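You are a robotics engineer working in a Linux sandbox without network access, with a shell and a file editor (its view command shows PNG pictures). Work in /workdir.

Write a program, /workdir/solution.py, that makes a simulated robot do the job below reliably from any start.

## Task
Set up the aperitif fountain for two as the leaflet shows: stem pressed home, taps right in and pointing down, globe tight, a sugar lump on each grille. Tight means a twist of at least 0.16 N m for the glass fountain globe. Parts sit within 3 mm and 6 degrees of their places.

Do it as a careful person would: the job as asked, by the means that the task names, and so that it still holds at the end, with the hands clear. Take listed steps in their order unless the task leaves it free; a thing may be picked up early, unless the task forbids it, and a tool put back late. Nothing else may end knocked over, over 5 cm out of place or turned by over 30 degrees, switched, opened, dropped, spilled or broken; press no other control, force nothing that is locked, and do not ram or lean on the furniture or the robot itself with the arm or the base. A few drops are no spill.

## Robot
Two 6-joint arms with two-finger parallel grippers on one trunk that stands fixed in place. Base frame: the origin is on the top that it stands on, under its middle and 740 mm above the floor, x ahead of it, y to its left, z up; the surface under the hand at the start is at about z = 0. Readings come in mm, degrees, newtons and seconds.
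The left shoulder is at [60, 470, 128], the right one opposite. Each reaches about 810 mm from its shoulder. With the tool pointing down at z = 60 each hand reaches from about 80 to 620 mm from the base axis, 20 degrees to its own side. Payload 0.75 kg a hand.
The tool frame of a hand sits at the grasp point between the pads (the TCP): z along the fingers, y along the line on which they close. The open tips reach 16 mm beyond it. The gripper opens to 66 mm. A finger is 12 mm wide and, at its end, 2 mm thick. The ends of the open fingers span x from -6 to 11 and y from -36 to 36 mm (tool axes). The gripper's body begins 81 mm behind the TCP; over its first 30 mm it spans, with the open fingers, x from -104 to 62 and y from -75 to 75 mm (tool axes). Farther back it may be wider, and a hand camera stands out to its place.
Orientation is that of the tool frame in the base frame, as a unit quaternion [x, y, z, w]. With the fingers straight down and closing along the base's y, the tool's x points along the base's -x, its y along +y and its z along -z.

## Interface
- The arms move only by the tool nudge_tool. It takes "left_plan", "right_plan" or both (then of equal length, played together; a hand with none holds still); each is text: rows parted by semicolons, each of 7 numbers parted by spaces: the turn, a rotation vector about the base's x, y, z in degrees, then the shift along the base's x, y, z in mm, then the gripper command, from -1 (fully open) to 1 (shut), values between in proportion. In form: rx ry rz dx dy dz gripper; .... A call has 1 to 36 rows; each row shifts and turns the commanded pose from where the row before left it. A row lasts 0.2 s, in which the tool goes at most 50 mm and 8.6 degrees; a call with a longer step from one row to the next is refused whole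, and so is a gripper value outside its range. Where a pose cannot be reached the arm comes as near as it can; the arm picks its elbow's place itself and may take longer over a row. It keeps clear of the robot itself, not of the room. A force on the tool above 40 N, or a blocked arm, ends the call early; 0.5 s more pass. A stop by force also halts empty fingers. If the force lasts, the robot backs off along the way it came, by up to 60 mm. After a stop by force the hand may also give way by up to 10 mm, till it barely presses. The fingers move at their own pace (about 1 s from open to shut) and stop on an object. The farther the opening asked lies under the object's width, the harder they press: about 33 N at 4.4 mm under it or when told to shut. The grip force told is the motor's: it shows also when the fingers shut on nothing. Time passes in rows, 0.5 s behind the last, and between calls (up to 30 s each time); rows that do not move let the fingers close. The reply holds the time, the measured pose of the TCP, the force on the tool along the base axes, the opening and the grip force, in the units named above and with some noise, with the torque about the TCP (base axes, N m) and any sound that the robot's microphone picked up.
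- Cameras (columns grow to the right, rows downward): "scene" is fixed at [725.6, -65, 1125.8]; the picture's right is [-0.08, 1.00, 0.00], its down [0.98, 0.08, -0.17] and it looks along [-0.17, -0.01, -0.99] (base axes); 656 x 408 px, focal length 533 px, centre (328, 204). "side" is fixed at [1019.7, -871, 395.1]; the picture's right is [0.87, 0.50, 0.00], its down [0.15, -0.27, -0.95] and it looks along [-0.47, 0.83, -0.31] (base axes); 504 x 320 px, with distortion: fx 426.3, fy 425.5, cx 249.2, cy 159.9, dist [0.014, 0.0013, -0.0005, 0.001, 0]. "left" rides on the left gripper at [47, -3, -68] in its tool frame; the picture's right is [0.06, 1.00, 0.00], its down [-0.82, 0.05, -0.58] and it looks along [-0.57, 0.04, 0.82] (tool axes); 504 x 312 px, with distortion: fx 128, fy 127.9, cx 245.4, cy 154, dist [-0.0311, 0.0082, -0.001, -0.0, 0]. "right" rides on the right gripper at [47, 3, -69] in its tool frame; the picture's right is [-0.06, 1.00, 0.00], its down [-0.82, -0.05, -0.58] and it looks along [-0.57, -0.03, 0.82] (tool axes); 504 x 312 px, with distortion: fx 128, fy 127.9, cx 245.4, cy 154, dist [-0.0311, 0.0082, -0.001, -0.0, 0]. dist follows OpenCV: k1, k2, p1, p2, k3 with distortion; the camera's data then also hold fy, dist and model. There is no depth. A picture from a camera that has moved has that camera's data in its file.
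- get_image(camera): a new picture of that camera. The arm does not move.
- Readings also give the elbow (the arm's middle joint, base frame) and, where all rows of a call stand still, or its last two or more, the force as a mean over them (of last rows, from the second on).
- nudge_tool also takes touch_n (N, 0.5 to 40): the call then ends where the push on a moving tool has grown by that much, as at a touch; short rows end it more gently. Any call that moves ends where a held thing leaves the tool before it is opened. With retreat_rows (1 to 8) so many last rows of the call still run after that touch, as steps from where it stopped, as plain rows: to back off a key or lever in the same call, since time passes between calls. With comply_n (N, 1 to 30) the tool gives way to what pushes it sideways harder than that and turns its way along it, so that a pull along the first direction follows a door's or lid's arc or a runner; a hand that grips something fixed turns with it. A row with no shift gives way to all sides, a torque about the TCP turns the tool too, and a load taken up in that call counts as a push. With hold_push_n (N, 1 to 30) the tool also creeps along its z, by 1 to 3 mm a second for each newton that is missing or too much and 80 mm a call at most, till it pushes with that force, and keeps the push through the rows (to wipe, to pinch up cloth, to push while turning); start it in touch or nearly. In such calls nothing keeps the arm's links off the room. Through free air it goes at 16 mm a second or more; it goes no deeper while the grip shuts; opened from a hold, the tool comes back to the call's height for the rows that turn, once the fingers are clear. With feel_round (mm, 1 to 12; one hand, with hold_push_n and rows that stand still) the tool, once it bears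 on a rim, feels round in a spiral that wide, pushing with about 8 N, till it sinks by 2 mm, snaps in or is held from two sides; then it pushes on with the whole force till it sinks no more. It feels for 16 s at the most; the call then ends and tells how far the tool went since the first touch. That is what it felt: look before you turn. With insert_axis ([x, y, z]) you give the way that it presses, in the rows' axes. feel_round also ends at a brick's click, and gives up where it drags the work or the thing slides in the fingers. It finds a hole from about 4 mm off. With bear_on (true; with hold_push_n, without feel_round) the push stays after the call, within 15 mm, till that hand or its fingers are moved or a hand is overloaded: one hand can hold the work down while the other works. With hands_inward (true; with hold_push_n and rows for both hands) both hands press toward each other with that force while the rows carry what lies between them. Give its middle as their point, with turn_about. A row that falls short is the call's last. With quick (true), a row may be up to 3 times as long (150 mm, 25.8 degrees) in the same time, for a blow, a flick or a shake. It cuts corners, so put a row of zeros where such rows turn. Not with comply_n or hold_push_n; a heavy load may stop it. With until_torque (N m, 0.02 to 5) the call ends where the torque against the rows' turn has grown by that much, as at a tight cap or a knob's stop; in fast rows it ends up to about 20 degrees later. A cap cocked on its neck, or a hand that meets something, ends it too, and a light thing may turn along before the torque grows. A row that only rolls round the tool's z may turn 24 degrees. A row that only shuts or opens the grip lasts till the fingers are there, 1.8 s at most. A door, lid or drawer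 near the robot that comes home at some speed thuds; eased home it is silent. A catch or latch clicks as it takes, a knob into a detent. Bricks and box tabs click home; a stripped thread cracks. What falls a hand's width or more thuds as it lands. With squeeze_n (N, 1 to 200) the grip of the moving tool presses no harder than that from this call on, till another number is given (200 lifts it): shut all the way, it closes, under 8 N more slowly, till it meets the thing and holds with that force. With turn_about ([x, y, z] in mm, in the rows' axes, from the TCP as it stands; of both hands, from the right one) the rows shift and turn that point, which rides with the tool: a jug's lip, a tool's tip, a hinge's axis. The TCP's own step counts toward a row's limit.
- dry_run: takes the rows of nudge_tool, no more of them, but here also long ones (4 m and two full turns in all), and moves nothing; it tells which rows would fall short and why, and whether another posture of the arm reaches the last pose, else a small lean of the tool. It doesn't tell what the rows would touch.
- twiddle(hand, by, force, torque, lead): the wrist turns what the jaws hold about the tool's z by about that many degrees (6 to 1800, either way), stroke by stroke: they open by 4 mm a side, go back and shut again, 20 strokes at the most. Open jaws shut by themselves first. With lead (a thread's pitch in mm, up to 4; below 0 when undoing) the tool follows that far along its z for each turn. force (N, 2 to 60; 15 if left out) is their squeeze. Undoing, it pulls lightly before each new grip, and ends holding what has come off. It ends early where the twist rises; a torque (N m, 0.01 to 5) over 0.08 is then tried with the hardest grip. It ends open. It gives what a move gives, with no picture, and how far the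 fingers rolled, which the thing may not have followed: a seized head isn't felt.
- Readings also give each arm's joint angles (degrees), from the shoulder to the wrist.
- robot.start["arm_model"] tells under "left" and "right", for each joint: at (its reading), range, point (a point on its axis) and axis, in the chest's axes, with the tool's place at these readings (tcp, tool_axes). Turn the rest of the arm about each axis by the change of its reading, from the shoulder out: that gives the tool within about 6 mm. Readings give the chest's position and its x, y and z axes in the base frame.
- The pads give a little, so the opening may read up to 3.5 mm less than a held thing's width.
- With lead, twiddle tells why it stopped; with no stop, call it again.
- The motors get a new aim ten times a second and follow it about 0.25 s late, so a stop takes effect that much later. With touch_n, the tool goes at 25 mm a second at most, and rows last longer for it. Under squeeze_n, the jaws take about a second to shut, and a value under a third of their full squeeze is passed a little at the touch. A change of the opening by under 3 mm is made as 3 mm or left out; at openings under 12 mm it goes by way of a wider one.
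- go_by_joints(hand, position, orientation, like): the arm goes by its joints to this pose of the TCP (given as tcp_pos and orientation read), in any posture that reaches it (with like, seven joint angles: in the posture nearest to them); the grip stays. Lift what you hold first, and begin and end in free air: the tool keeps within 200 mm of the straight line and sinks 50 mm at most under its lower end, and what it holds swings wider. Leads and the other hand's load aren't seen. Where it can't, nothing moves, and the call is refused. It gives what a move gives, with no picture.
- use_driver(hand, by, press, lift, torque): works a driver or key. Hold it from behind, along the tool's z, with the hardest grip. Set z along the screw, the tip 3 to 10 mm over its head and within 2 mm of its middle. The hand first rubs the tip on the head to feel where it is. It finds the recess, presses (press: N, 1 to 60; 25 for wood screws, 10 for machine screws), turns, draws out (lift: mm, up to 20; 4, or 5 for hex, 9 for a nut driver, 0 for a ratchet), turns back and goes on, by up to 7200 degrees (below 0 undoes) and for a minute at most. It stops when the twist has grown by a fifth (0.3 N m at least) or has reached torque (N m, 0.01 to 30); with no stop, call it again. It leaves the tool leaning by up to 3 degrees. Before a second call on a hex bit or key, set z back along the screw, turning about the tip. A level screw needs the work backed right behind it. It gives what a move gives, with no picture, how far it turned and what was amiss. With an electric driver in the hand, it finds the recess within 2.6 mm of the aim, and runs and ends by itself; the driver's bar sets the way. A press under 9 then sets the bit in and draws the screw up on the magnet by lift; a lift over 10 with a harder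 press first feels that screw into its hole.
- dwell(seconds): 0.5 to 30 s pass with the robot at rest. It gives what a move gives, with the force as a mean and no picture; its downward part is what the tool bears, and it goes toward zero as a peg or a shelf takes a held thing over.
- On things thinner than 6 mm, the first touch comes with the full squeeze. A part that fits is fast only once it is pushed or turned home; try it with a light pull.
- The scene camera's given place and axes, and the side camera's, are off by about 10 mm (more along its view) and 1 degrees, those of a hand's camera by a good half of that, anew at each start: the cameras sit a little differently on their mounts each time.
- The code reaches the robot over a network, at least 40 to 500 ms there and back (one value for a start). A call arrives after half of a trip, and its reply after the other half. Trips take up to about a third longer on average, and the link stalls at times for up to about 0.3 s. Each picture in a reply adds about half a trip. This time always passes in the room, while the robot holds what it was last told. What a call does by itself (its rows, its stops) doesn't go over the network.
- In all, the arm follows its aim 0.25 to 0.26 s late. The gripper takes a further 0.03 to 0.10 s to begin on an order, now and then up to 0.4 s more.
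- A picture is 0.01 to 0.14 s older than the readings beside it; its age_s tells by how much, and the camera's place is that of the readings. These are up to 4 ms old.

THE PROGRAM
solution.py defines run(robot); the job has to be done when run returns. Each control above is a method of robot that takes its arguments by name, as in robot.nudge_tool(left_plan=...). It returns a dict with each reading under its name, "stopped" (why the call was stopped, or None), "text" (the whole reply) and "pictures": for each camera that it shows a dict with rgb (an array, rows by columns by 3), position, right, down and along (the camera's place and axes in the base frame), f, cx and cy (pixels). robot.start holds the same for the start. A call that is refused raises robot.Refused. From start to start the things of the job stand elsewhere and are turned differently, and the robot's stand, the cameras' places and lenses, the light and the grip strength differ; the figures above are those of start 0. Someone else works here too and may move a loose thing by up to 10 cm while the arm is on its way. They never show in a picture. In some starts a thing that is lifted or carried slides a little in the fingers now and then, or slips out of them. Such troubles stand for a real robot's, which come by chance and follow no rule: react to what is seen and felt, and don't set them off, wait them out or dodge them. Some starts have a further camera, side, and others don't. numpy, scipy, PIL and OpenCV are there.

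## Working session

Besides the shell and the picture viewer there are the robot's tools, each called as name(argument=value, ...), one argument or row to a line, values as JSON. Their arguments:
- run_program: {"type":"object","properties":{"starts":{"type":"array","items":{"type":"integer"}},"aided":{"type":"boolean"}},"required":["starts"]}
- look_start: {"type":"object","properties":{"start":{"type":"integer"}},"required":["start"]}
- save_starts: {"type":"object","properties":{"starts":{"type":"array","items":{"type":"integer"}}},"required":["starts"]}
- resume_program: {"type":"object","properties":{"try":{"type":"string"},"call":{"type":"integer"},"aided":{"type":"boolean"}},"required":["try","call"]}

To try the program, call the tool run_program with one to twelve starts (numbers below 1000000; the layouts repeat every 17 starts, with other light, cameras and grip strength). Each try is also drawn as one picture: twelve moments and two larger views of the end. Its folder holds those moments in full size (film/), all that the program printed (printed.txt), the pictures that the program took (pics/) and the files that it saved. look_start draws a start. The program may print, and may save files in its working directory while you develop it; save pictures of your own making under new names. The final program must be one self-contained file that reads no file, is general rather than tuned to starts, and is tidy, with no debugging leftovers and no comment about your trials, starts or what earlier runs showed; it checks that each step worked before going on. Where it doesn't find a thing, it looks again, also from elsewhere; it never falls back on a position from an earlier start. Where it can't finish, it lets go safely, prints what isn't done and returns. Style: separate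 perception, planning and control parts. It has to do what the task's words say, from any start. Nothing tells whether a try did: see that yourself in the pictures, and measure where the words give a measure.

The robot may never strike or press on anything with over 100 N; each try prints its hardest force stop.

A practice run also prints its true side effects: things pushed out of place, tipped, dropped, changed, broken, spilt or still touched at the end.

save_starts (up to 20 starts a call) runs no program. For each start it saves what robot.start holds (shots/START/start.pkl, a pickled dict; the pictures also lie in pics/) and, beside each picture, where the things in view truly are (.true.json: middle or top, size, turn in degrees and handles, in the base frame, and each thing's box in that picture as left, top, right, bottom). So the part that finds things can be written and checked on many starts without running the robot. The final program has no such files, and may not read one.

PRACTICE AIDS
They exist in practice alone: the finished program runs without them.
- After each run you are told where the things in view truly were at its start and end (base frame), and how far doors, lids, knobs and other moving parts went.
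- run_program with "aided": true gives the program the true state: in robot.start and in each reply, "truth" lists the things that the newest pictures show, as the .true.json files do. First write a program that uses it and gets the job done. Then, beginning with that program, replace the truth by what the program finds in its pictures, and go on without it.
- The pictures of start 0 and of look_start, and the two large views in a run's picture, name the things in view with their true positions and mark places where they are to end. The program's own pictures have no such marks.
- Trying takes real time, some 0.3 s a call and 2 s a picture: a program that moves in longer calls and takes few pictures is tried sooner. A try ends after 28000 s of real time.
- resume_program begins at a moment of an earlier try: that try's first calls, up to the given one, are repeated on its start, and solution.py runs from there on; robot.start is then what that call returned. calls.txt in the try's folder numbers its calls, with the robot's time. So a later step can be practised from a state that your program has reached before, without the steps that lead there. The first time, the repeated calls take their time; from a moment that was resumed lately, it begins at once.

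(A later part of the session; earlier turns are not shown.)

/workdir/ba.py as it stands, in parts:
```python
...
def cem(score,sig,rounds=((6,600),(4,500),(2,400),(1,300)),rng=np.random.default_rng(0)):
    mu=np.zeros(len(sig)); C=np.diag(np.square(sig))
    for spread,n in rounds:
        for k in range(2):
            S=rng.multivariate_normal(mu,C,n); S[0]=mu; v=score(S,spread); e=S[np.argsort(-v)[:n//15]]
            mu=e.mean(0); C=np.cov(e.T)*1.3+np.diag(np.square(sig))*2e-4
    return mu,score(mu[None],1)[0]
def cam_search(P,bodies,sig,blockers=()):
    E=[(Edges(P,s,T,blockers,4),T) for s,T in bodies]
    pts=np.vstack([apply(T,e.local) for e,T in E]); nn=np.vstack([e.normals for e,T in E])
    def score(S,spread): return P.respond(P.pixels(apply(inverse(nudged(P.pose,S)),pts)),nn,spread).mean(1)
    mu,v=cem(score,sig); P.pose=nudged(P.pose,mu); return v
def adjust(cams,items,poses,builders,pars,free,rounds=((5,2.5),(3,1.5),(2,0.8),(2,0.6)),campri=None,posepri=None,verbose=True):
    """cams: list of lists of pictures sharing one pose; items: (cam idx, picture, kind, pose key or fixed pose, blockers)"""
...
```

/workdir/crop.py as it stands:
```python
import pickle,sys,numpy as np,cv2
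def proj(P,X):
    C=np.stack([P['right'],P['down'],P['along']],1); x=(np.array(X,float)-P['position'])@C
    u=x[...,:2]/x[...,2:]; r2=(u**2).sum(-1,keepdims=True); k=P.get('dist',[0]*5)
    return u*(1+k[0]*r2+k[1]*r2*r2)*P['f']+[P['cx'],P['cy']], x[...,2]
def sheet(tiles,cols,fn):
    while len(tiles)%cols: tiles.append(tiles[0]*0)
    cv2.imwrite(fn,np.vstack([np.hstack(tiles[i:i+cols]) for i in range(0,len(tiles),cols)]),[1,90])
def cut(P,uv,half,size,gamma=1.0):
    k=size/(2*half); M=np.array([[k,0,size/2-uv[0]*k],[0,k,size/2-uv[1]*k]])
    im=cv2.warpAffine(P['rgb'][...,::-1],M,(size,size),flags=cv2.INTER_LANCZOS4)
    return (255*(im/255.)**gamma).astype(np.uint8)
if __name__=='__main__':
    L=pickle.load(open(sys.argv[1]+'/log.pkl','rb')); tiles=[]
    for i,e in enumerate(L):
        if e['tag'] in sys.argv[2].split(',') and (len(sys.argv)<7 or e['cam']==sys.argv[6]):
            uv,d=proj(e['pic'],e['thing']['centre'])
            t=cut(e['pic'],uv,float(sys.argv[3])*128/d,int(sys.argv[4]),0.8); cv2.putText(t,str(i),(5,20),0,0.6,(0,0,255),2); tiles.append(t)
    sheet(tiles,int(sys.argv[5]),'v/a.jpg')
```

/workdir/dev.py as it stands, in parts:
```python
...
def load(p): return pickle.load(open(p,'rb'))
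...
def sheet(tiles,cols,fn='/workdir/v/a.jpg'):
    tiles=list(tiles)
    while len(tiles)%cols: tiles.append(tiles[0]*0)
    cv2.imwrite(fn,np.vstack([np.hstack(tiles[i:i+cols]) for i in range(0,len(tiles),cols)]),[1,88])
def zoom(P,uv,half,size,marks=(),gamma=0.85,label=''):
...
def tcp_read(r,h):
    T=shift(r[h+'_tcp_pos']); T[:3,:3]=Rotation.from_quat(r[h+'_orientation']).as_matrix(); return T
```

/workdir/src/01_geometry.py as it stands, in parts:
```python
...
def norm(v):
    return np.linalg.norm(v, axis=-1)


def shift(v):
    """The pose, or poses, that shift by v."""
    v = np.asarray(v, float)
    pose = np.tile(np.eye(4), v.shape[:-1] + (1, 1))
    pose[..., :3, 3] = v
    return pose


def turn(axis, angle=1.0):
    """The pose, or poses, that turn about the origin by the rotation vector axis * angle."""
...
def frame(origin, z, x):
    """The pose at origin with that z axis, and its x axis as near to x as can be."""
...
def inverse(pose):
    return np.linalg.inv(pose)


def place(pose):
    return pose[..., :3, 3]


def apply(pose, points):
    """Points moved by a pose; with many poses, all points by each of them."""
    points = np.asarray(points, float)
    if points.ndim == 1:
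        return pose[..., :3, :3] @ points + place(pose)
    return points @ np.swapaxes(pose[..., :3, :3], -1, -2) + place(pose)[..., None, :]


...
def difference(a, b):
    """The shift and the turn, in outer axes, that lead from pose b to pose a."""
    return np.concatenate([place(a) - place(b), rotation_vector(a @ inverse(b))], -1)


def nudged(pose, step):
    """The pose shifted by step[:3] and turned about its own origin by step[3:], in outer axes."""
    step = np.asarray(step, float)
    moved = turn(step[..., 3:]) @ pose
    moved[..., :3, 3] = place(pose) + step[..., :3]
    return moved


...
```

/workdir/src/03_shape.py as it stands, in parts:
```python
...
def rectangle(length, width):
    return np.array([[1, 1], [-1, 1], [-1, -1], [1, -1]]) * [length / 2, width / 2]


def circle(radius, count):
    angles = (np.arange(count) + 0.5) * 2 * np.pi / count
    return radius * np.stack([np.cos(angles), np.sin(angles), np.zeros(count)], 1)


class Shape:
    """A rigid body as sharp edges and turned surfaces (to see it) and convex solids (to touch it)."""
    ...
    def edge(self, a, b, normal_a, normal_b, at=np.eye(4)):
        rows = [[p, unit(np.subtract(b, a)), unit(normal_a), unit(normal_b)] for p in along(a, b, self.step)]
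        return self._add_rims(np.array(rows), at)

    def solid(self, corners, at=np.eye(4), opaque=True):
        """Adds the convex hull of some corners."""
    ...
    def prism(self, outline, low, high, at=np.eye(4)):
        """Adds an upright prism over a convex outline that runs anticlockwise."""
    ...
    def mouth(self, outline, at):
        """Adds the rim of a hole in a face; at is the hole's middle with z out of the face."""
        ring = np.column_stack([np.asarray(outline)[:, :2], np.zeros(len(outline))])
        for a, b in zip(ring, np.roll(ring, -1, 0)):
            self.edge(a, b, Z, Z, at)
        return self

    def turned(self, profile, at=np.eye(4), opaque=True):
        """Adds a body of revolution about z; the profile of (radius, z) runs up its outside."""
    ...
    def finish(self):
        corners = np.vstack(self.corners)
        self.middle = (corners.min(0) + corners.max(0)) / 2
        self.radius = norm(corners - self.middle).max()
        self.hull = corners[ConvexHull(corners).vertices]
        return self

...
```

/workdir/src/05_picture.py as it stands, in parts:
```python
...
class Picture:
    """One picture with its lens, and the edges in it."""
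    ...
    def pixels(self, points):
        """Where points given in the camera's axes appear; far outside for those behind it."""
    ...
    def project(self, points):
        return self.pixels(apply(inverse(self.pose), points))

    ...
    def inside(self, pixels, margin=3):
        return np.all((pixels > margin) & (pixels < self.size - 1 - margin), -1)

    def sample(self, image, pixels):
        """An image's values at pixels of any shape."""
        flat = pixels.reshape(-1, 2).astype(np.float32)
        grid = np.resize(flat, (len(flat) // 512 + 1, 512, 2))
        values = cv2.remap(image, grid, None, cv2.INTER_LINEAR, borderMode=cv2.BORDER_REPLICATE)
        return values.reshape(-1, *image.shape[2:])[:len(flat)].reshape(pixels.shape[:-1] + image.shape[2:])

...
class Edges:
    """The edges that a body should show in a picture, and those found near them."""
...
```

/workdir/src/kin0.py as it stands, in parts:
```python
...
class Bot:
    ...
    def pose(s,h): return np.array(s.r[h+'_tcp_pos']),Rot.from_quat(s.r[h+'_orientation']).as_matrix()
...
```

View /workdir/v/a.jpg

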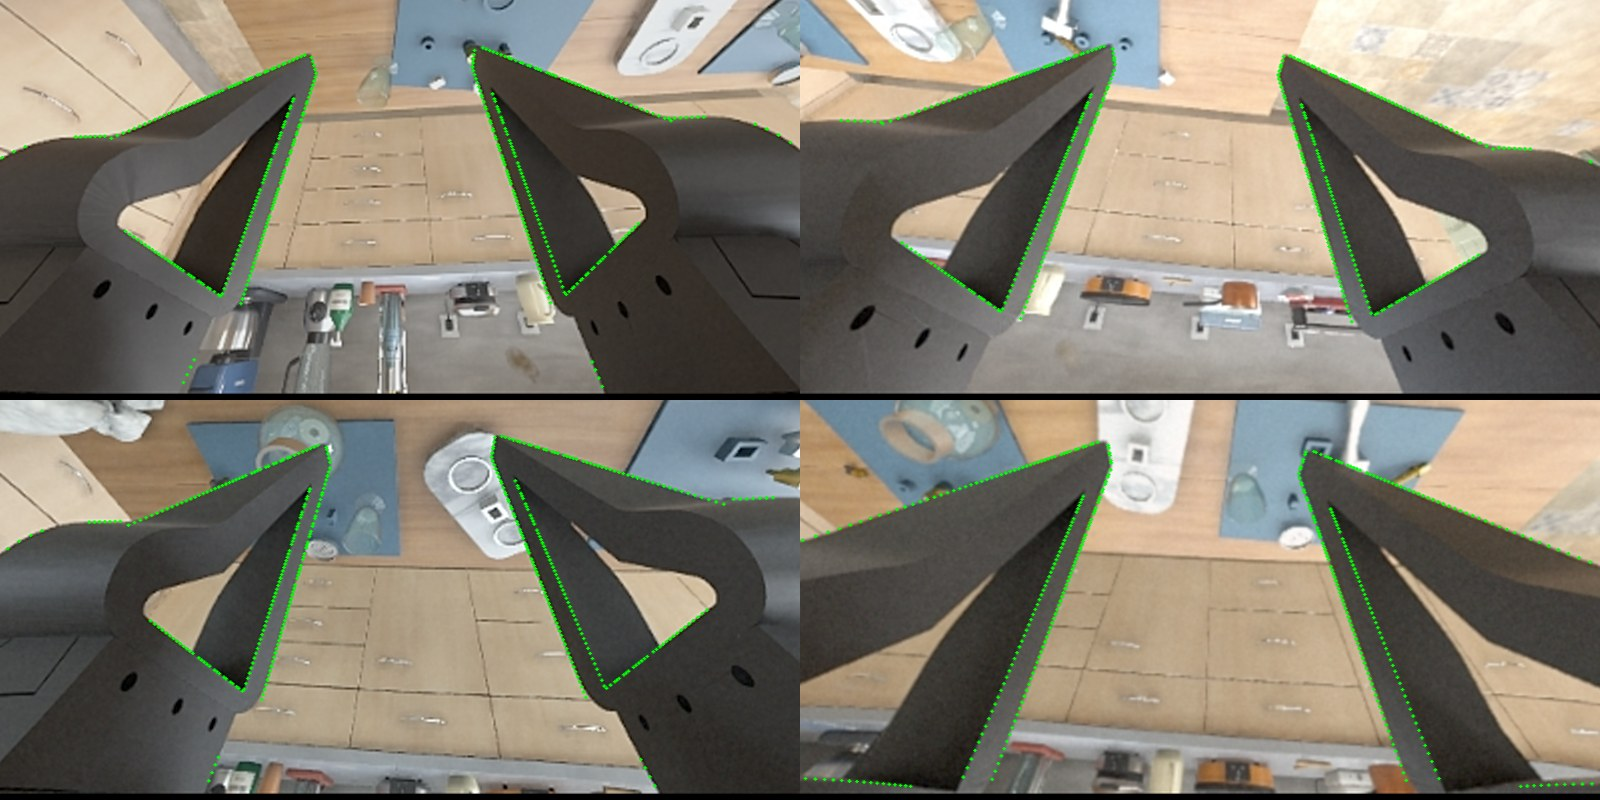

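```bash
cd /workdir
python3 crop.py runs/004_start3 glass,grille,lump,key 55 380 5 left
```

```text
(no output)
```

View /workdir/v/a.jpg

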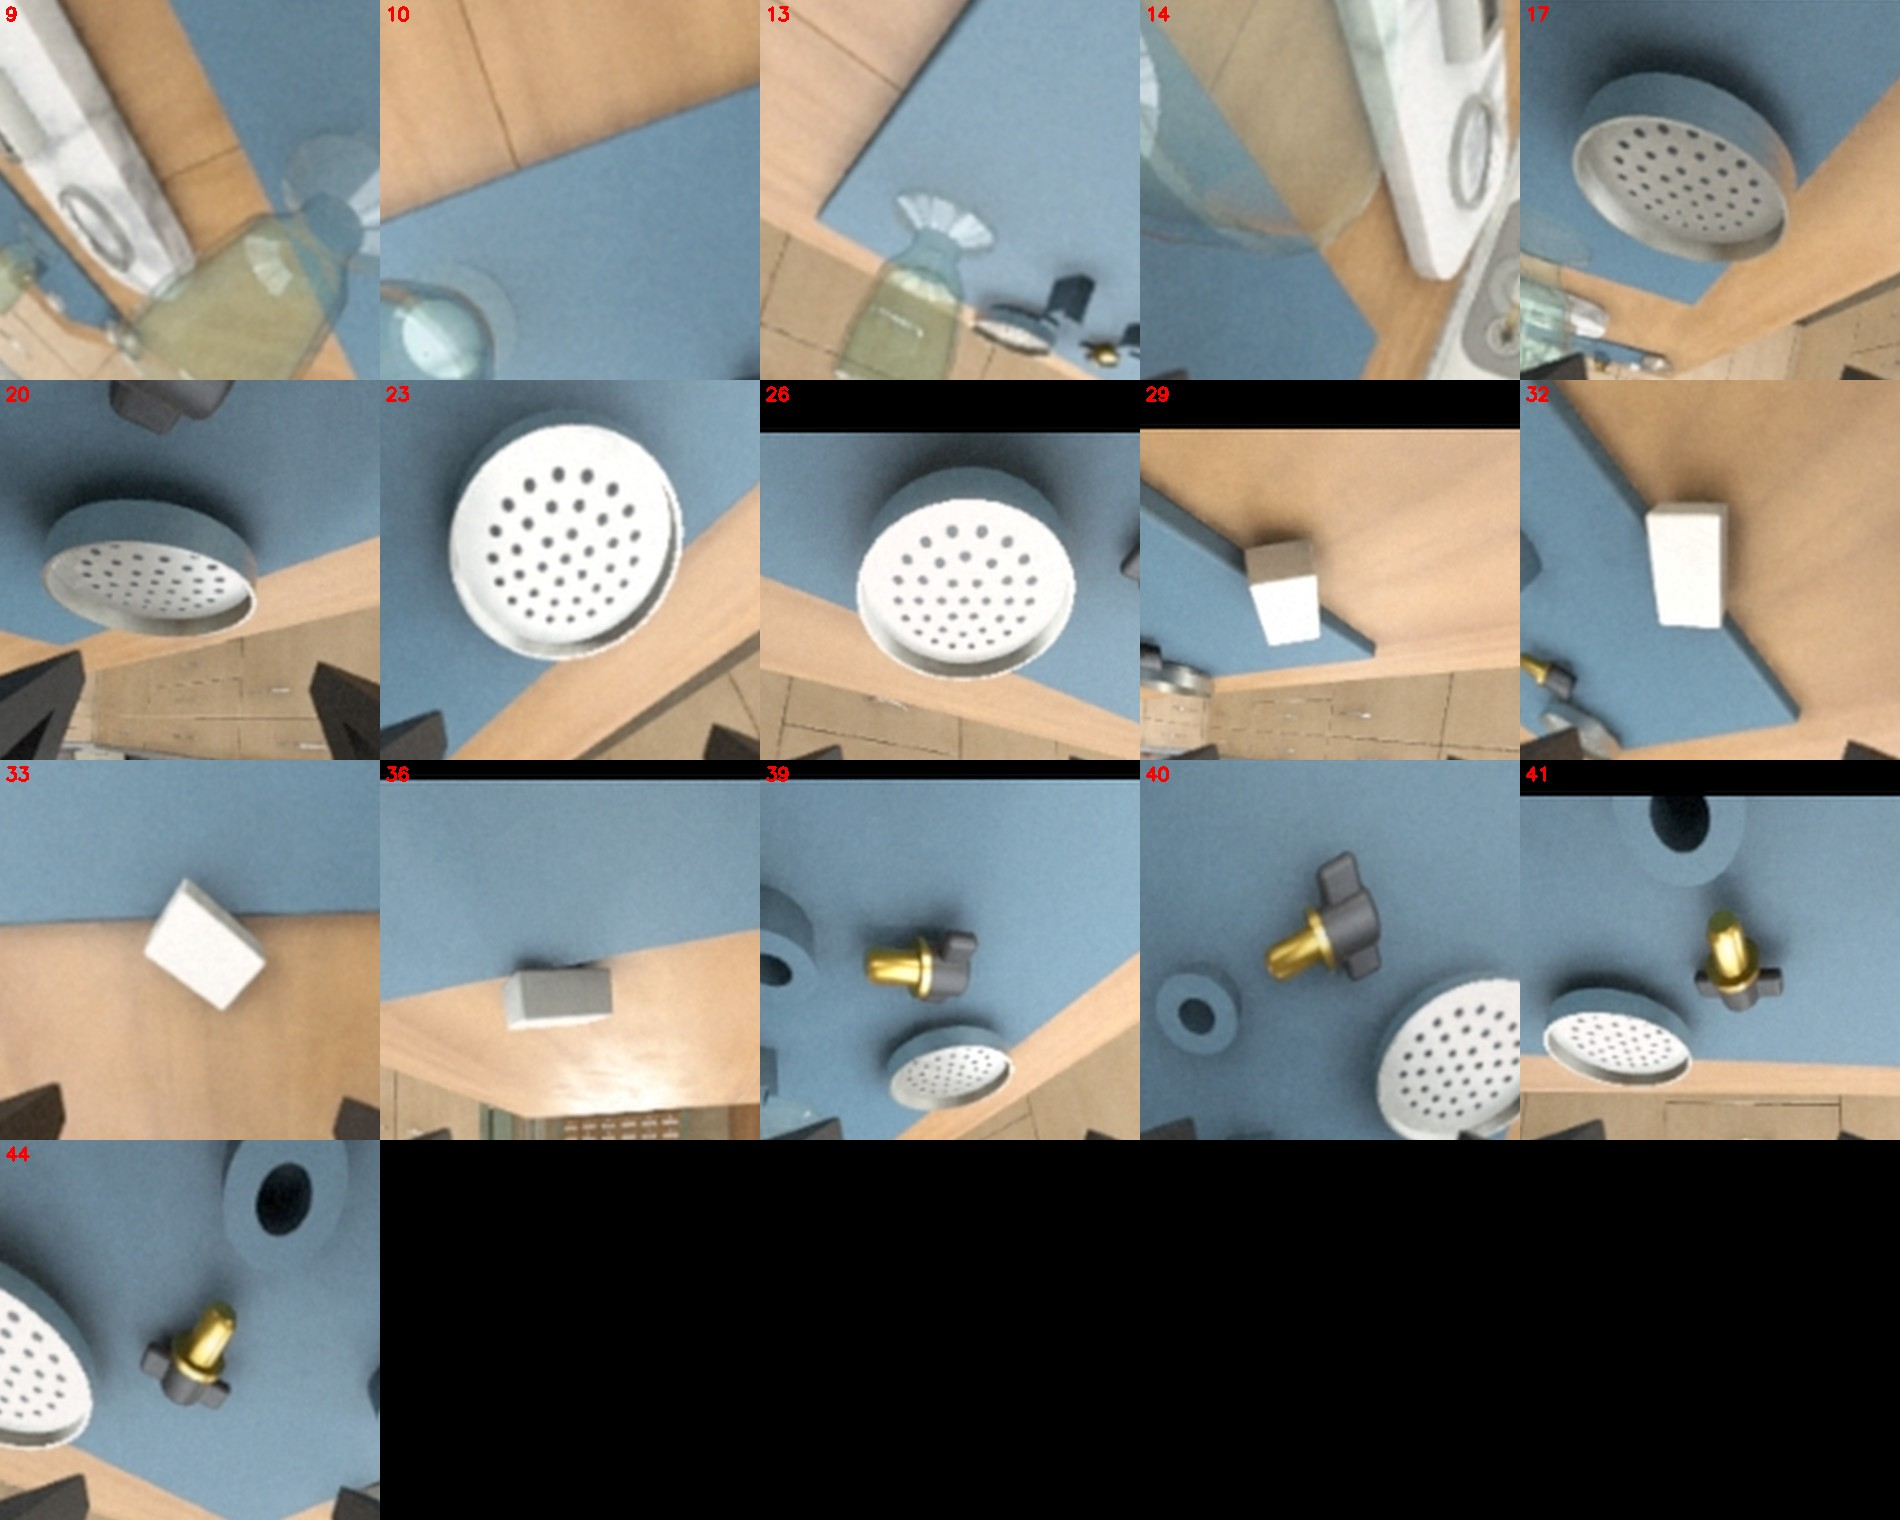

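```bash
cd /workdir; cat > t1.py <<'E'
exec(open('/workdir/dev.py').read())
L=load('/workdir/runs/004_start3/log.pkl')
import collections
for name,half in (('tap',50),('globe',70)):
    c=[]
    for i,e in enumerate(L):
        if e['cam'] in('left','right'):
            P=Picture(e['cam'],e['pic'])
            for t in e['truth'] if isinstance(e['truth'],list) else e['truth']['things']:
                if t['name'].endswith(name) and 'board' not in t['name']:
                    d=apply(inverse(P.pose),np.array(t['centre']))[2]; uv=P.project(np.array(t['centre']))
                    if P.inside(uv,25): c.append((norm(t['centre']-place(P.pose)),i,d,uv,P))
    c.sort(key=lambda a:a[0]); print(name,[(round(a[0]),a[1]) for a in c[:12]])
    t=[zoom(a[4],a[3],half*1.3*128/a[2],380,[],0.8,a[1]) for a in c[:10]]
    sheet(t,5,f'/workdir/v/{name}.jpg')
cv2.imwrite('v/a.jpg',np.vstack([cv2.imread('v/tap.jpg'),cv2.imread('v/globe.jpg')]))
E
python3 t1.py; ls v pics
```

```text
tap [(138, 99), (141, 103), (146, 96), (156, 44), (169, 48), (198, 49), (219, 95), (219, 92), (219, 89), (219, 86), (220, 85), (224, 14)]
globe [(144, 111), (147, 95), (147, 92), (147, 89), (147, 86), (148, 85), (184, 69), (185, 72), (243, 99), (243, 3), (263, 77), (299, 96)]
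pics:

v:
a.jpg
all0.jpg
all1.jpg
all2.jpg
b.jpg
globe.jpg
s0_left.png
s0_right.png
s0_scene.png
s0_side.png
tap.jpg
```

View /workdir/v/a.jpg

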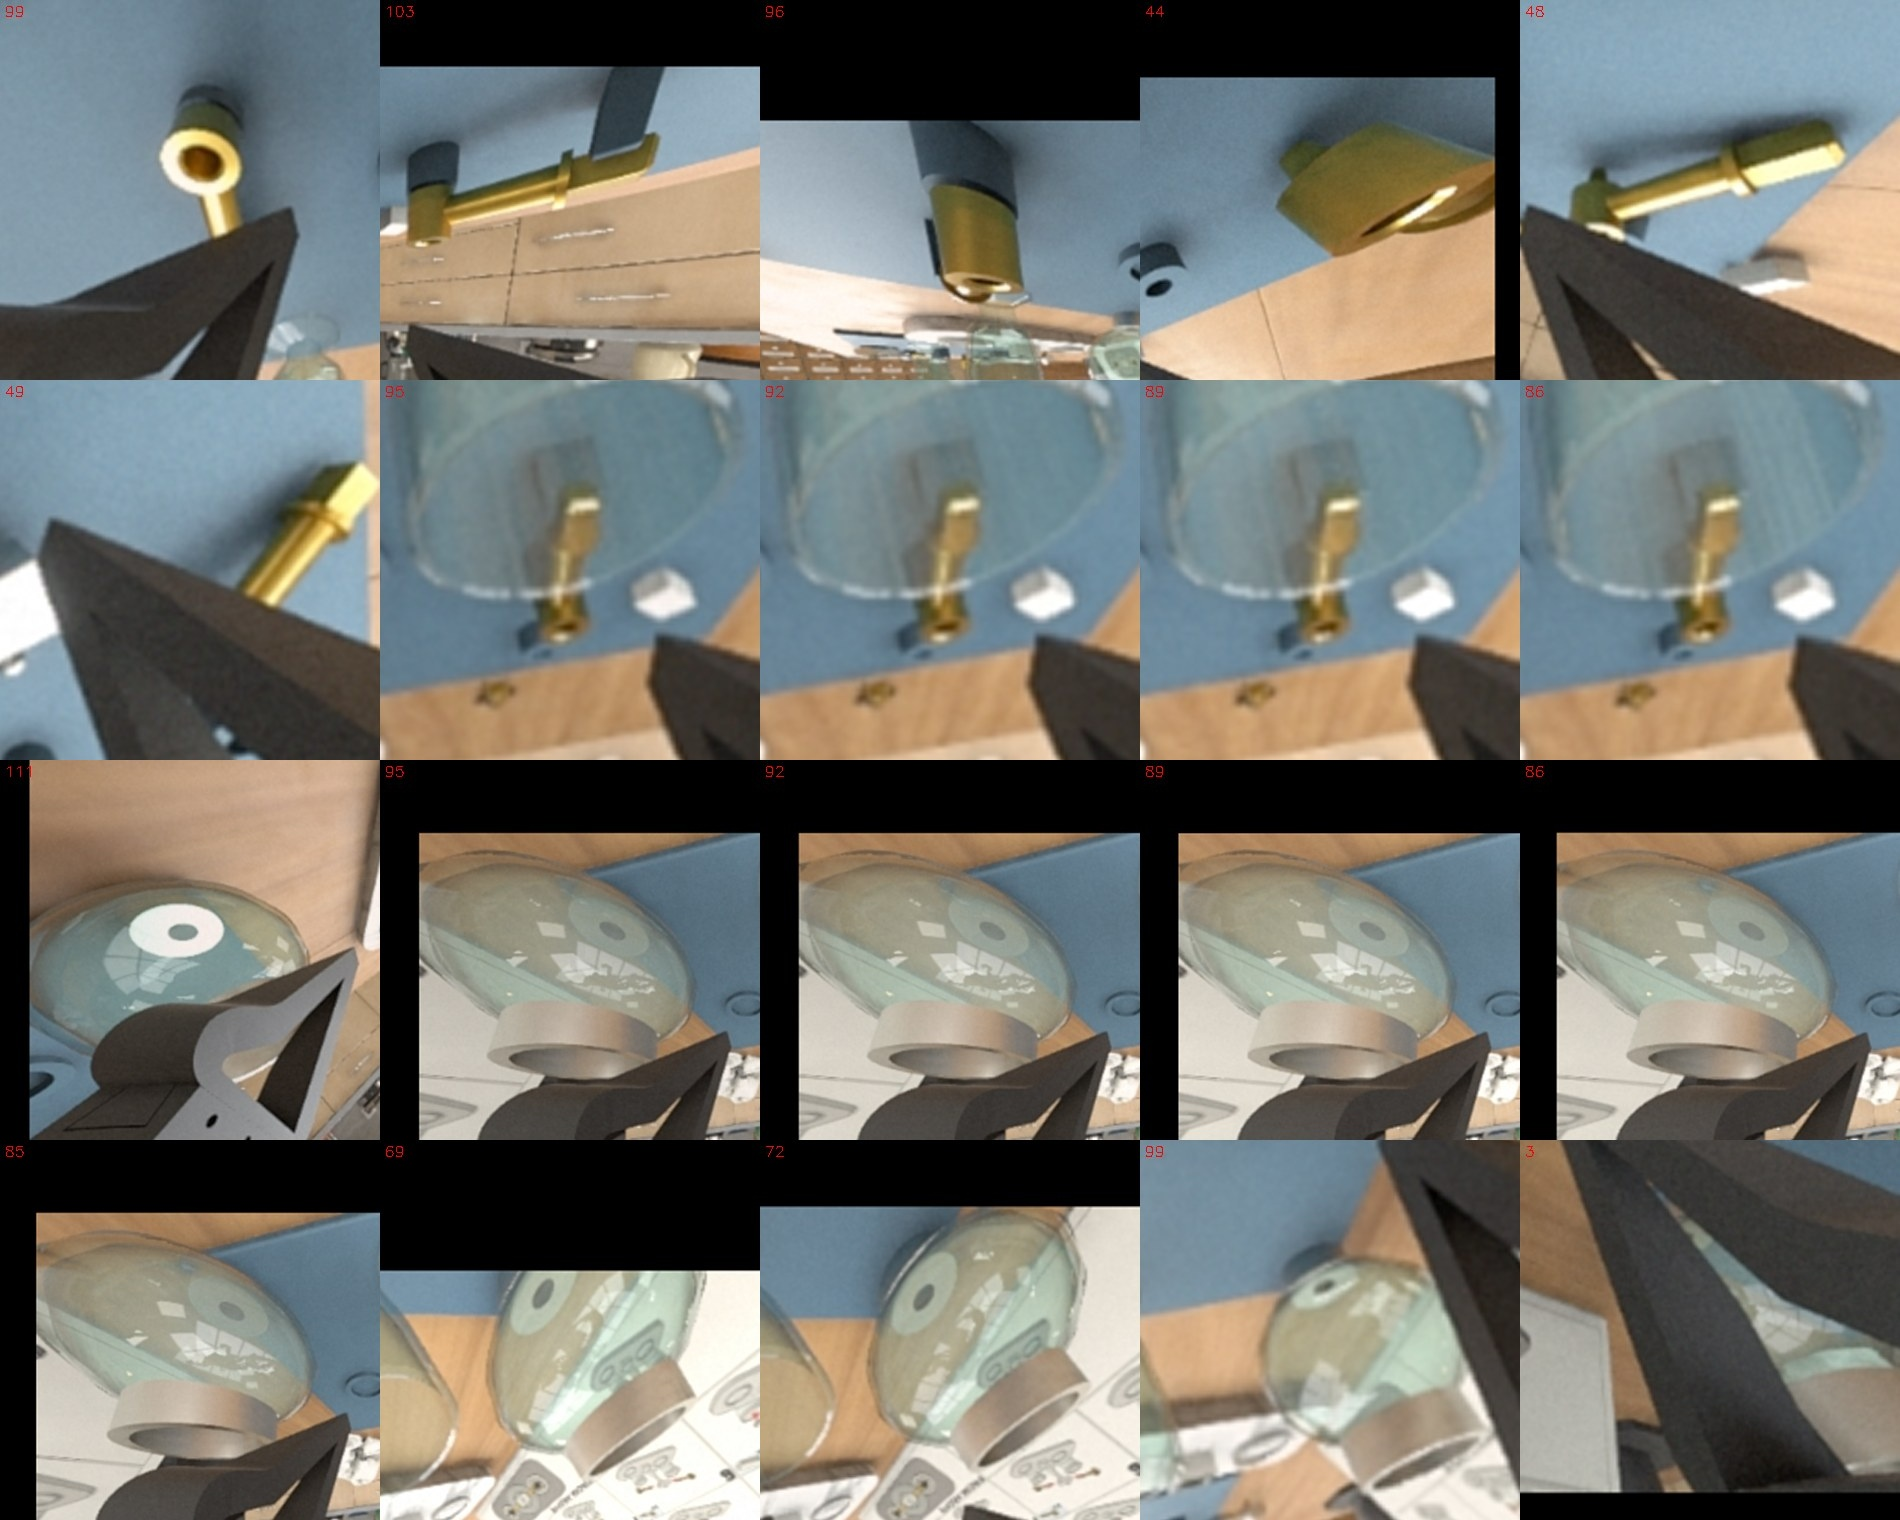

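```bash
cd /workdir; cat > src/04_parts.py <<'E'


def finger_shape(side):
    """One finger, with the origin on the tool's axis moved out by half of the opening."""
    def p(x, y, z):
        return np.array([x, side * y, z])

    shape, inner = Shape(1.0, shade=-1), -side * Y
    shape.edge(p(-2.4, 0, 16), p(-27.8, 7, -55), inner, -X)
    shape.edge(p(7.4, 2.1, 16), p(18.4, 25.7, -38), X, Z - inner)
    shape.edge(p(-2.4, 0, 16), p(7.4, 0, 16), inner, Z)
    shape.edge(p(-19.5, 7.7, -65), p(-19.5, 7.7, -78), inner, -X)
    shape.edge(p(0.7, 1.9, -3.3), p(-18.3, 7.3, -55.4), inner, inner)
    shape.edge(p(15.9, 7.3, -55.4), p(-18.3, 7.3, -55.4), inner, inner)
    spokes = np.array([[np.cos(a), 0, np.sin(a)] for a in np.linspace(-60, 20, 12) * RAD])
    bulge = p(16.1, 26.7, -49) + 10.27 * spokes
    for a, b, spoke in zip(bulge, bulge[1:], spokes):
        shape.edge(a, b, spoke, -inner)
    blade = [p(-2.4, 0, 16), p(7.4, 0, 16), p(-2.4, 2.1, 16), p(7.4, 2.1, 16),
             p(17.5, 5.4, -38), p(18.4, 25.7, -38), p(-27.8, 7, -55), p(-24, 26.7, -55), p(16, 7, -55)]
    root = [p(x, y, z) for y in (7.7, 26.7) for x, z in ((22, -41), (26.4, -49), (20, -81), (-19.5, -81), (-19.5, -50))]
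    return shape.solid(blade).solid(root).finish()
E
cat > parts_dev.py <<'E'
exec(open('/workdir/ba.py').read())
def rounded(l,w,r,n=6):
    out=[]
    for k,(sx,sy) in enumerate(((1,1),(-1,1),(-1,-1),(1,-1))):
        for a in np.radians(90*k+np.linspace(0,90,n)): out.append([sx*(l/2-r)+r*np.cos(a),sy*(w/2-r)+r*np.sin(a)])
    return np.array(out)
PAR={}; B={}
PAR['plinth']=dict(l=250,w=120,r=35,t=18,sl=34,sw=28,sh=38,hl=21,hw=15,d=68,ro=28,ri=24.5,rh=23)
def plinth(p):
    S=Shape(2.0).prism(rounded(p['l'],p['w'],p['r']),0,p['t']).box(p['sl'],p['sw'],p['t'],p['sh']).mouth(rectangle(p['hl'],p['hw']),shift(Z*p['sh']))
    for s in(1,-1):
        S.turned([(p['ro'],p['t']),(p['ro'],p['rh']),(0,p['rh'])],shift(X*s*p['d'])).mouth(circle(p['ri'],40),shift([s*p['d'],0,p['rh']]))
    return S.finish()
B['plinth']=plinth
PAR['board']=dict(l=290,w=270,t=8)
B['board']=lambda p:Shape(4.0).box(p['l'],p['w'],0,p['t']).finish()
PAR['stem']=dict(tl=20,tw=14,th=18,cr=17,ch=23,c2=11,c2h=29,n=8.5,nh=36,b=12,bh=60,w=7.5,wh=100,u=8,uh=115,v=11,h0=132,h1=156,hl=44,hw=24,s=12.5,sr=5,top=167)
def stem(p):
    S=Shape(1.5).box(p['tl'],p['tw'],0,p['th'])
    S.turned([(0,p['th']),(p['cr'],p['th']),(p['cr'],p['ch']),(p['c2'],p['c2h']),(p['n'],p['nh']),(p['b'],p['bh']),(p['w'],p['wh']),(p['u'],p['uh']),(p['v'],p['h0'])])
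    S.box(p['hl'],p['hw'],p['h0'],p['h1']).turned([(p['sr'],p['h1']),(p['sr'],p['top']),(0,p['top'])])
    for s in(1,-1): S.mouth(rectangle(p['s'],p['s']),frame([s*p['hl']/2,0,(p['h0']+p['h1'])/2],s*X,Z))
    return S.finish()
B['stem']=stem
PAR['grille']=dict(r=29,h=16,ri=27.5)
B['grille']=lambda p:Shape(1.5).turned([(0,0),(p['r'],0),(p['r'],p['h']),(0,p['h'])]).finish()
PAR['lump']=dict(l=27,w=18,h=12)
B['lump']=lambda p:Shape(1.5).box(p['l'],p['w'],0,p['h']).finish()
PAR['key']=dict(p0=3.8,p1=4.8,ph=15,cr=8,ch=17.5,hr=6,hh=29,wl=28,ww=4,w0=21,w1=30)
def key(p):
    S=Shape(1.0).turned([(0,0),(p['p0'],0),(p['p1'],p['ph']),(p['cr'],p['ph']),(p['cr'],p['ch']),(p['hr'],p['ch']),(p['hr'],p['hh']),(0,p['hh'])])
    return S.box(p['wl'],p['ww'],p['w0'],p['w1']).finish()
B['key']=key
PAR['tap']=dict(tl=20,tw=12,cr=9,cl=3,pr=5.5,d=46,br=10,b0=-10,b1=11,nr=4,n0=-22,kr=5)
def tap(p):
    A=frame(np.zeros(3),X,Y)
    S=Shape(1.0).box(p['tw'],p['tw'],-p['tl'],0,A).turned([(0,0),(p['cr'],0),(p['cr'],p['cl']),(p['pr'],p['cl']),(p['pr'],p['d']-p['br']+1)],A)
    S.turned([(0,p['n0']),(p['nr'],p['n0']),(p['nr'],p['b0']),(p['br'],p['b0']),(p['br'],p['b1']),(0,p['b1'])],shift(X*p['d'])).mouth(circle(p['kr'],16),shift([p['d'],0,p['b1']]))
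    return S.finish()
B['tap']=tap
FING=[finger_shape(1),finger_shape(-1)]
def finger_poses(gap,T=np.eye(4)): return [(FING[0],T@shift(Y*gap/2)),(FING[1],T@shift(-Y*gap/2))]
def mount_of(P,gap):
    """P.pose in the tool frame"""
    dark=1/(1+np.exp((P.rgb.max(2)-85)/10)); g=P.pose.copy()
    for k in range(2):
        E=[(Edges(P,s,T,(),5),T) for s,T in finger_poses(gap)]
        pts=np.vstack([apply(T,e.local[e.contours]) for e,T in E]); nn=np.vstack([e.normals[e.contours] for e,T in E])
        def score(St,spread):
            uv=P.pixels(apply(inverse(nudged(P.pose,St)),pts)); im=cv2.GaussianBlur(dark,(0,0),spread)
            return (P.sample(im,uv-nn*spread*1.2)-P.sample(im,uv+nn*spread*1.2)).mean(1)
        mu,v=cem(score,[5,5,5,.3,.3,.3] if k==0 else [2,2,2,.3,.3,.3],((8,400),(5,300),(3,300),(2,200))[k*2:]); P.pose=nudged(P.pose,mu)
    P.pose[:3,:3]=g[:3,:3]
    adjust([[P]],[(0,P,k,T,[]) for k,(s,T) in zip('ab',finger_poses(gap))],{},{'a':lambda p:FING[0],'b':lambda p:FING[1]},{'a':{},'b':{}},{},campri=[8,8,8,.5,.5,.5],verbose=False)
    return P.pose
def things_of(e): return e['truth'] if isinstance(e['truth'],list) else e['truth']['things']
def qof(r,h): return np.delete(np.array(r[h+'_joint angles']),2)
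E
cat > fit1.py <<'E'
exec(open('/workdir/parts_dev.py').read())
L=load('/workdir/runs/004_start3/log.pkl')
e=L[4]; P=Picture('left',e['pic']); P.pose=inverse(tcp_read(e['r'],'left'))@P.pose; M=mount_of(P,66.1); print(place(M))
t=[t for t in things_of(L[0]) if 'plinth' in t['name']][0]; print(t)
T=shift(np.array(t['centre'])*[1,1,0])@turn(Z,t['yaw'])
cams=[];items=[]; S=plinth(PAR['plinth']); read=[]
for i in range(2,9):
    e=L[i]; P=Picture('left',e['pic']); tc=tcp_read(e['r'],'left'); P.pose=tc@M; read.append(tc); best=None
    for k in range(3):
        P.pose=tc@M; v=cam_search(P,[(S,T)],[10,10,10,3,3,3],finger_poses(66,tc)); v=cam_search(P,[(S,T)],[3,3,3,1,1,1],finger_poses(66,P.pose@inverse(M)))
        if best is None or v>best[0]: best=(v,P.pose)
    P.pose=best[1]; print(i,best[0])
    cams.append([P]); items.append((len(cams)-1,P,'plinth',T,finger_poses(66,P.pose@inverse(M))))
for k in range(2): sh=adjust(cams,items,{},{'plinth':plinth},PAR,{'plinth':[k for k in PAR['plinth'] if k not in('l','w','sh')]})
for c,tc,i in zip(cams,read,range(2,9)): print(difference(c[0].pose@inverse(M),tc),qof(L[i]['r'],'left'))
sheet([zoom(P,(252,130),210,(756,468),[(Edges(P,sh['plinth'],T,b).pixels,(0,0,255))]) for _,P,_,_,b in items[:6]],2)
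E
time python3 fit1.py
```

```text
[ 47.79  -4.88 -58.54]
{'name': 'marble fountain plinth', 'centre': [447.0, 36.0, 19.0], 'size': [250.0, 120.0, 38.0], 'yaw': -12.0, 'tilt': 0, 'foot_top_z': [0.0, 38.0]}
2 0.77500844
3 0.8095689
4 0.70395666
5 0.76962566
6 0.79580307
7 0.75888413
8 0.7773906
{'plinth': '0.82 0.60'}
{'plinth': '0.59 0.53'}
{'plinth': '0.37 0.42'}
{'plinth': '0.29 0.38'}
plinth {'r': '35.51~0.27', 't': '18.74~0.09', 'sl': '33.93~0.09', 'sw': '27.52~0.10', 'hl': '21.12~0.16', 'hw': '14.71~0.14', 'd': '69.35~0.06', 'ro': '27.78~0.03', 'ri': '24.77~0.04', 'rh': '24.64~0.07'}
{'plinth': '0.75 0.63'}
{'plinth': '0.55 0.55'}
{'plinth': '0.36 0.44'}
{'plinth': '0.28 0.39'}
plinth {'r': '37.53~0.28', 't': '18.97~0.09', 'sl': '33.87~0.09', 'sw': '27.33~0.09', 'hl': '21.05~0.16', 'hw': '14.85~0.14', 'd': '69.84~0.06', 'ro': '27.82~0.04', 'ri': '24.89~0.04', 'rh': '24.58~0.07'}
[ 0.87 -9.56 21.7  -6.02 -6.29 -1.27] [ 40.3  61.9  17.9  15.2 102.5 -99.8]
[-6.98 -7.24  0.86 -3.44 -2.49 -2.58] [ 55.   56.6  27.4 -10.2  98.  -93.9]
[ 1.09 -0.59  5.49 -2.19 -3.88  0.88] [ 39.9  34.1  74.   32.   53.9 -72.3]
[-3.26 -2.03  7.69 -1.56 -3.04 -0.65] [ 47.3  17.6 104.3   3.2  15.5   4.2]
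[-4.62 -7.83  1.47 -3.15 -0.78 -2.6 ] [51.7 37.7 62.1 -5.8 71.7 47.4]
[ -8.75  -5.9  -15.04  -0.25   2.75  -4.36] [ 67.5  51.7  46.6 -51.5  93.3 123.1]
[-6.62 -8.59  0.59 -3.51 -0.41 -3.48] [ 54.6  48.9  41.8 -13.4  87.6 130.9]
real	0m13.333s
user	0m12.920s
sys	0m0.600s
```

View /workdir/v/a.jpg

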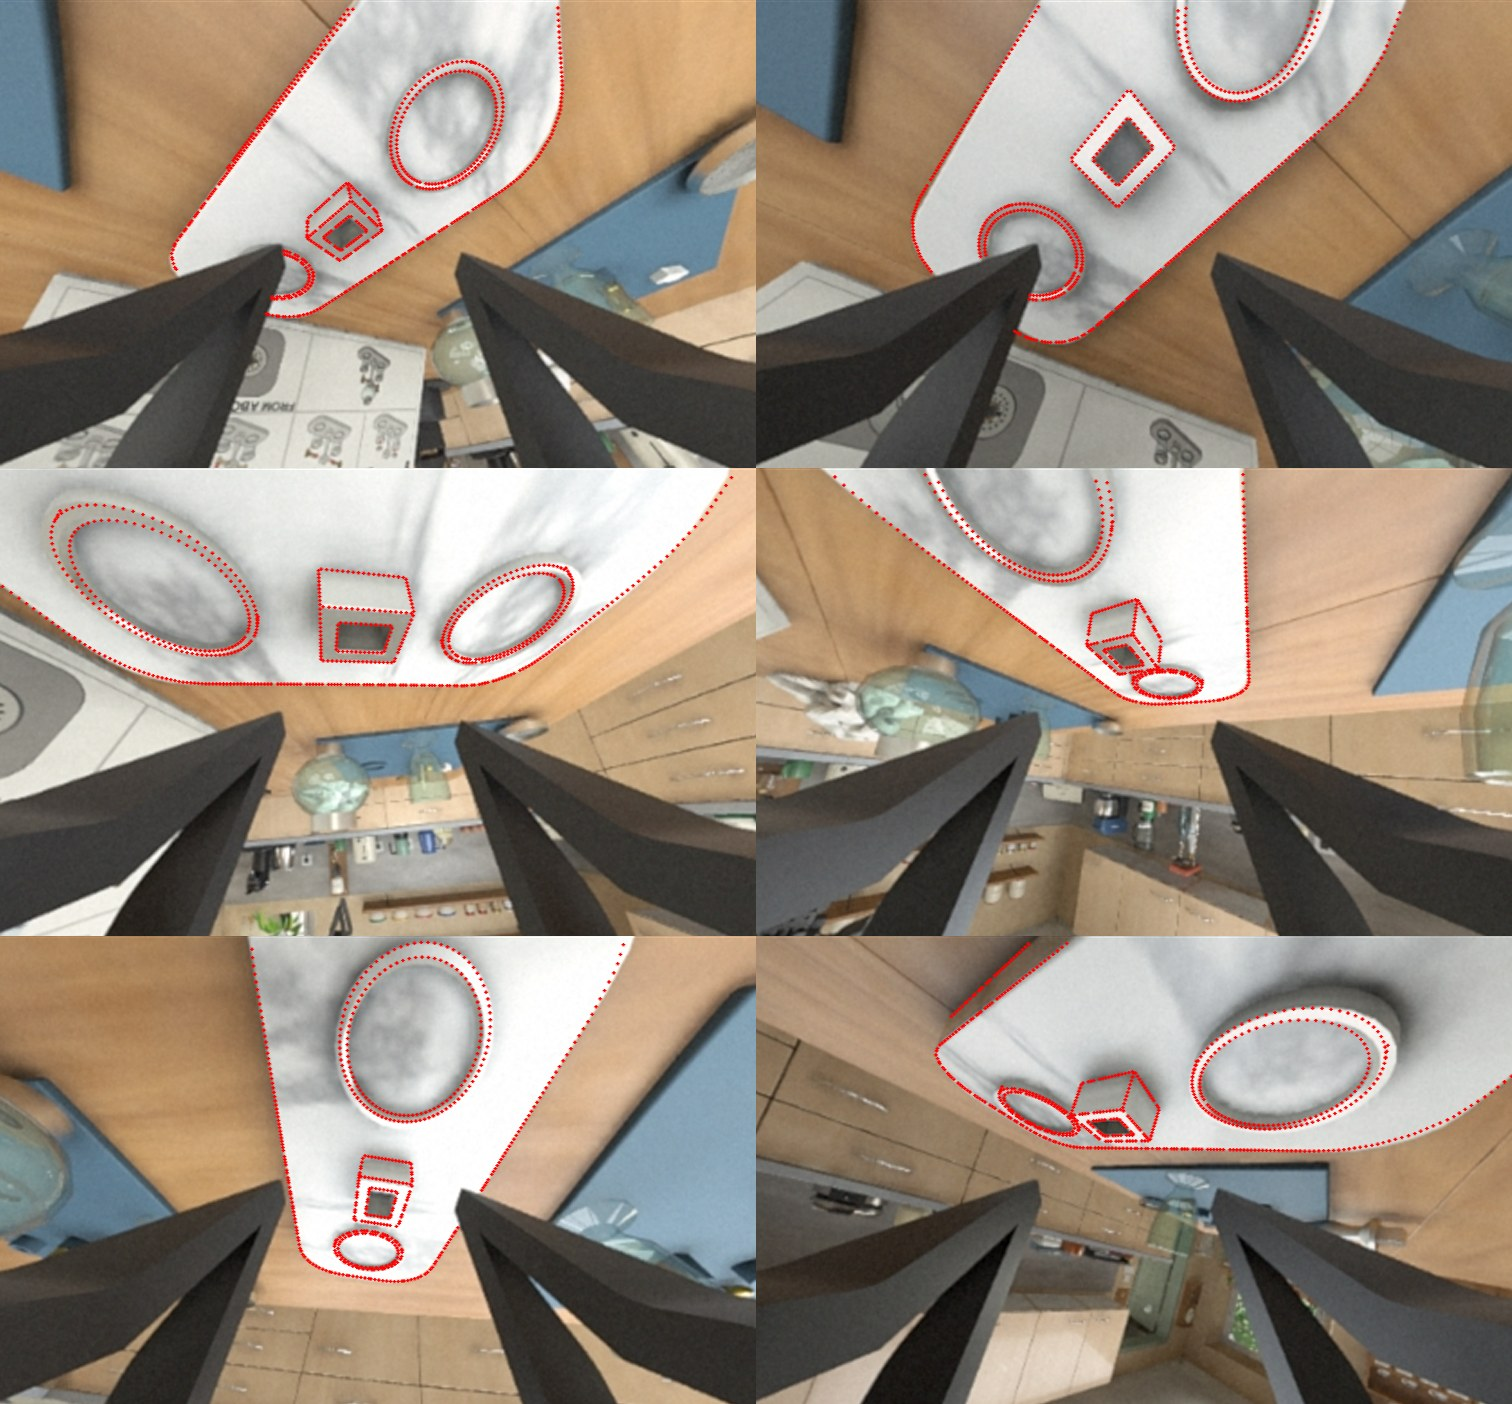

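```bash
cd /workdir; python3 - <<'E'
s=open('parts_dev.py').read()
s=s.replace("r=35,t=18,sl=34,sw=28,sh=38,hl=21,hw=15,d=68,ro=28,ri=24.5,rh=23","r=40,t=20,sl=34,sw=28,sh=38,hl=21,hw=15,d=70,ro=29,ri=25,rh=25")
s=s.replace("S.turned([(p['ro'],p['t']),","S.turned([(0,p['t']),(p['ro'],p['t']),")
open('parts_dev.py','w').write(s)
s=open('fit1.py').read()
s=s.replace("for k in range(2): sh=adjust(cams,items,{},{'plinth':plinth},PAR,{'plinth':[k for k in PAR['plinth'] if k not in('l','w','sh')]})","for k in range(4): sh=adjust(cams,items,{},{'plinth':plinth},PAR,{'plinth':[k for k in PAR['plinth'] if k not in('w','sh')]},rounds=((4,2),(3,1.5),(3,1.5),(2,0.8)))")
open('fit1.py','w').write(s)
E
python3 fit1.py | tail -18
```

```text
plinth {'l': '252.10~0.19', 'r': '44.19~0.21', 't': '19.29~0.07', 'sl': '33.80~0.08', 'sw': '27.35~0.08', 'hl': '21.03~0.15', 'hw': '14.83~0.13', 'd': '70.32~0.05', 'ro': '28.74~0.03', 'ri': '25.10~0.03', 'rh': '24.41~0.06'}
{'plinth': '0.63 0.61'}
{'plinth': '0.51 0.57'}
{'plinth': '0.51 0.57'}
{'plinth': '0.33 0.46'}
plinth {'l': '252.13~0.19', 'r': '44.21~0.21', 't': '19.25~0.07', 'sl': '33.77~0.08', 'sw': '27.33~0.09', 'hl': '21.02~0.15', 'hw': '14.82~0.13', 'd': '70.26~0.05', 'ro': '28.66~0.03', 'ri': '25.10~0.03', 'rh': '24.43~0.06'}
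{'plinth': '0.63 0.61'}
{'plinth': '0.52 0.57'}
{'plinth': '0.51 0.57'}
{'plinth': '0.33 0.46'}
plinth {'l': '252.16~0.19', 'r': '44.17~0.21', 't': '19.17~0.07', 'sl': '33.75~0.09', 'sw': '27.30~0.09', 'hl': '21.04~0.16', 'hw': '14.83~0.14', 'd': '70.19~0.05', 'ro': '28.54~0.03', 'ri': '25.10~0.03', 'rh': '24.43~0.06'}
[ 1.28 -9.53 22.01 -6.01 -6.32 -1.34] [ 40.3  61.9  17.9  15.2 102.5 -99.8]
[-6.17 -7.12  1.67 -3.31 -1.28 -2.98] [ 55.   56.6  27.4 -10.2  98.  -93.9]
[ 1.36 -0.57  5.58 -2.19 -3.5   0.54] [ 39.9  34.1  74.   32.   53.9 -72.3]
[-3.63 -1.89  7.77 -1.62 -3.05 -0.42] [ 47.3  17.6 104.3   3.2  15.5   4.2]
[-5.7  -7.8   1.52 -3.04 -0.83 -2.56] [51.7 37.7 62.1 -5.8 71.7 47.4]
[ -8.09  -6.33 -15.44   0.22   2.89  -4.19] [ 67.5  51.7  46.6 -51.5  93.3 123.1]
[-6.42 -8.79  1.02 -3.4  -0.13 -3.36] [ 54.6  48.9  41.8 -13.4  87.6 130.9]
```

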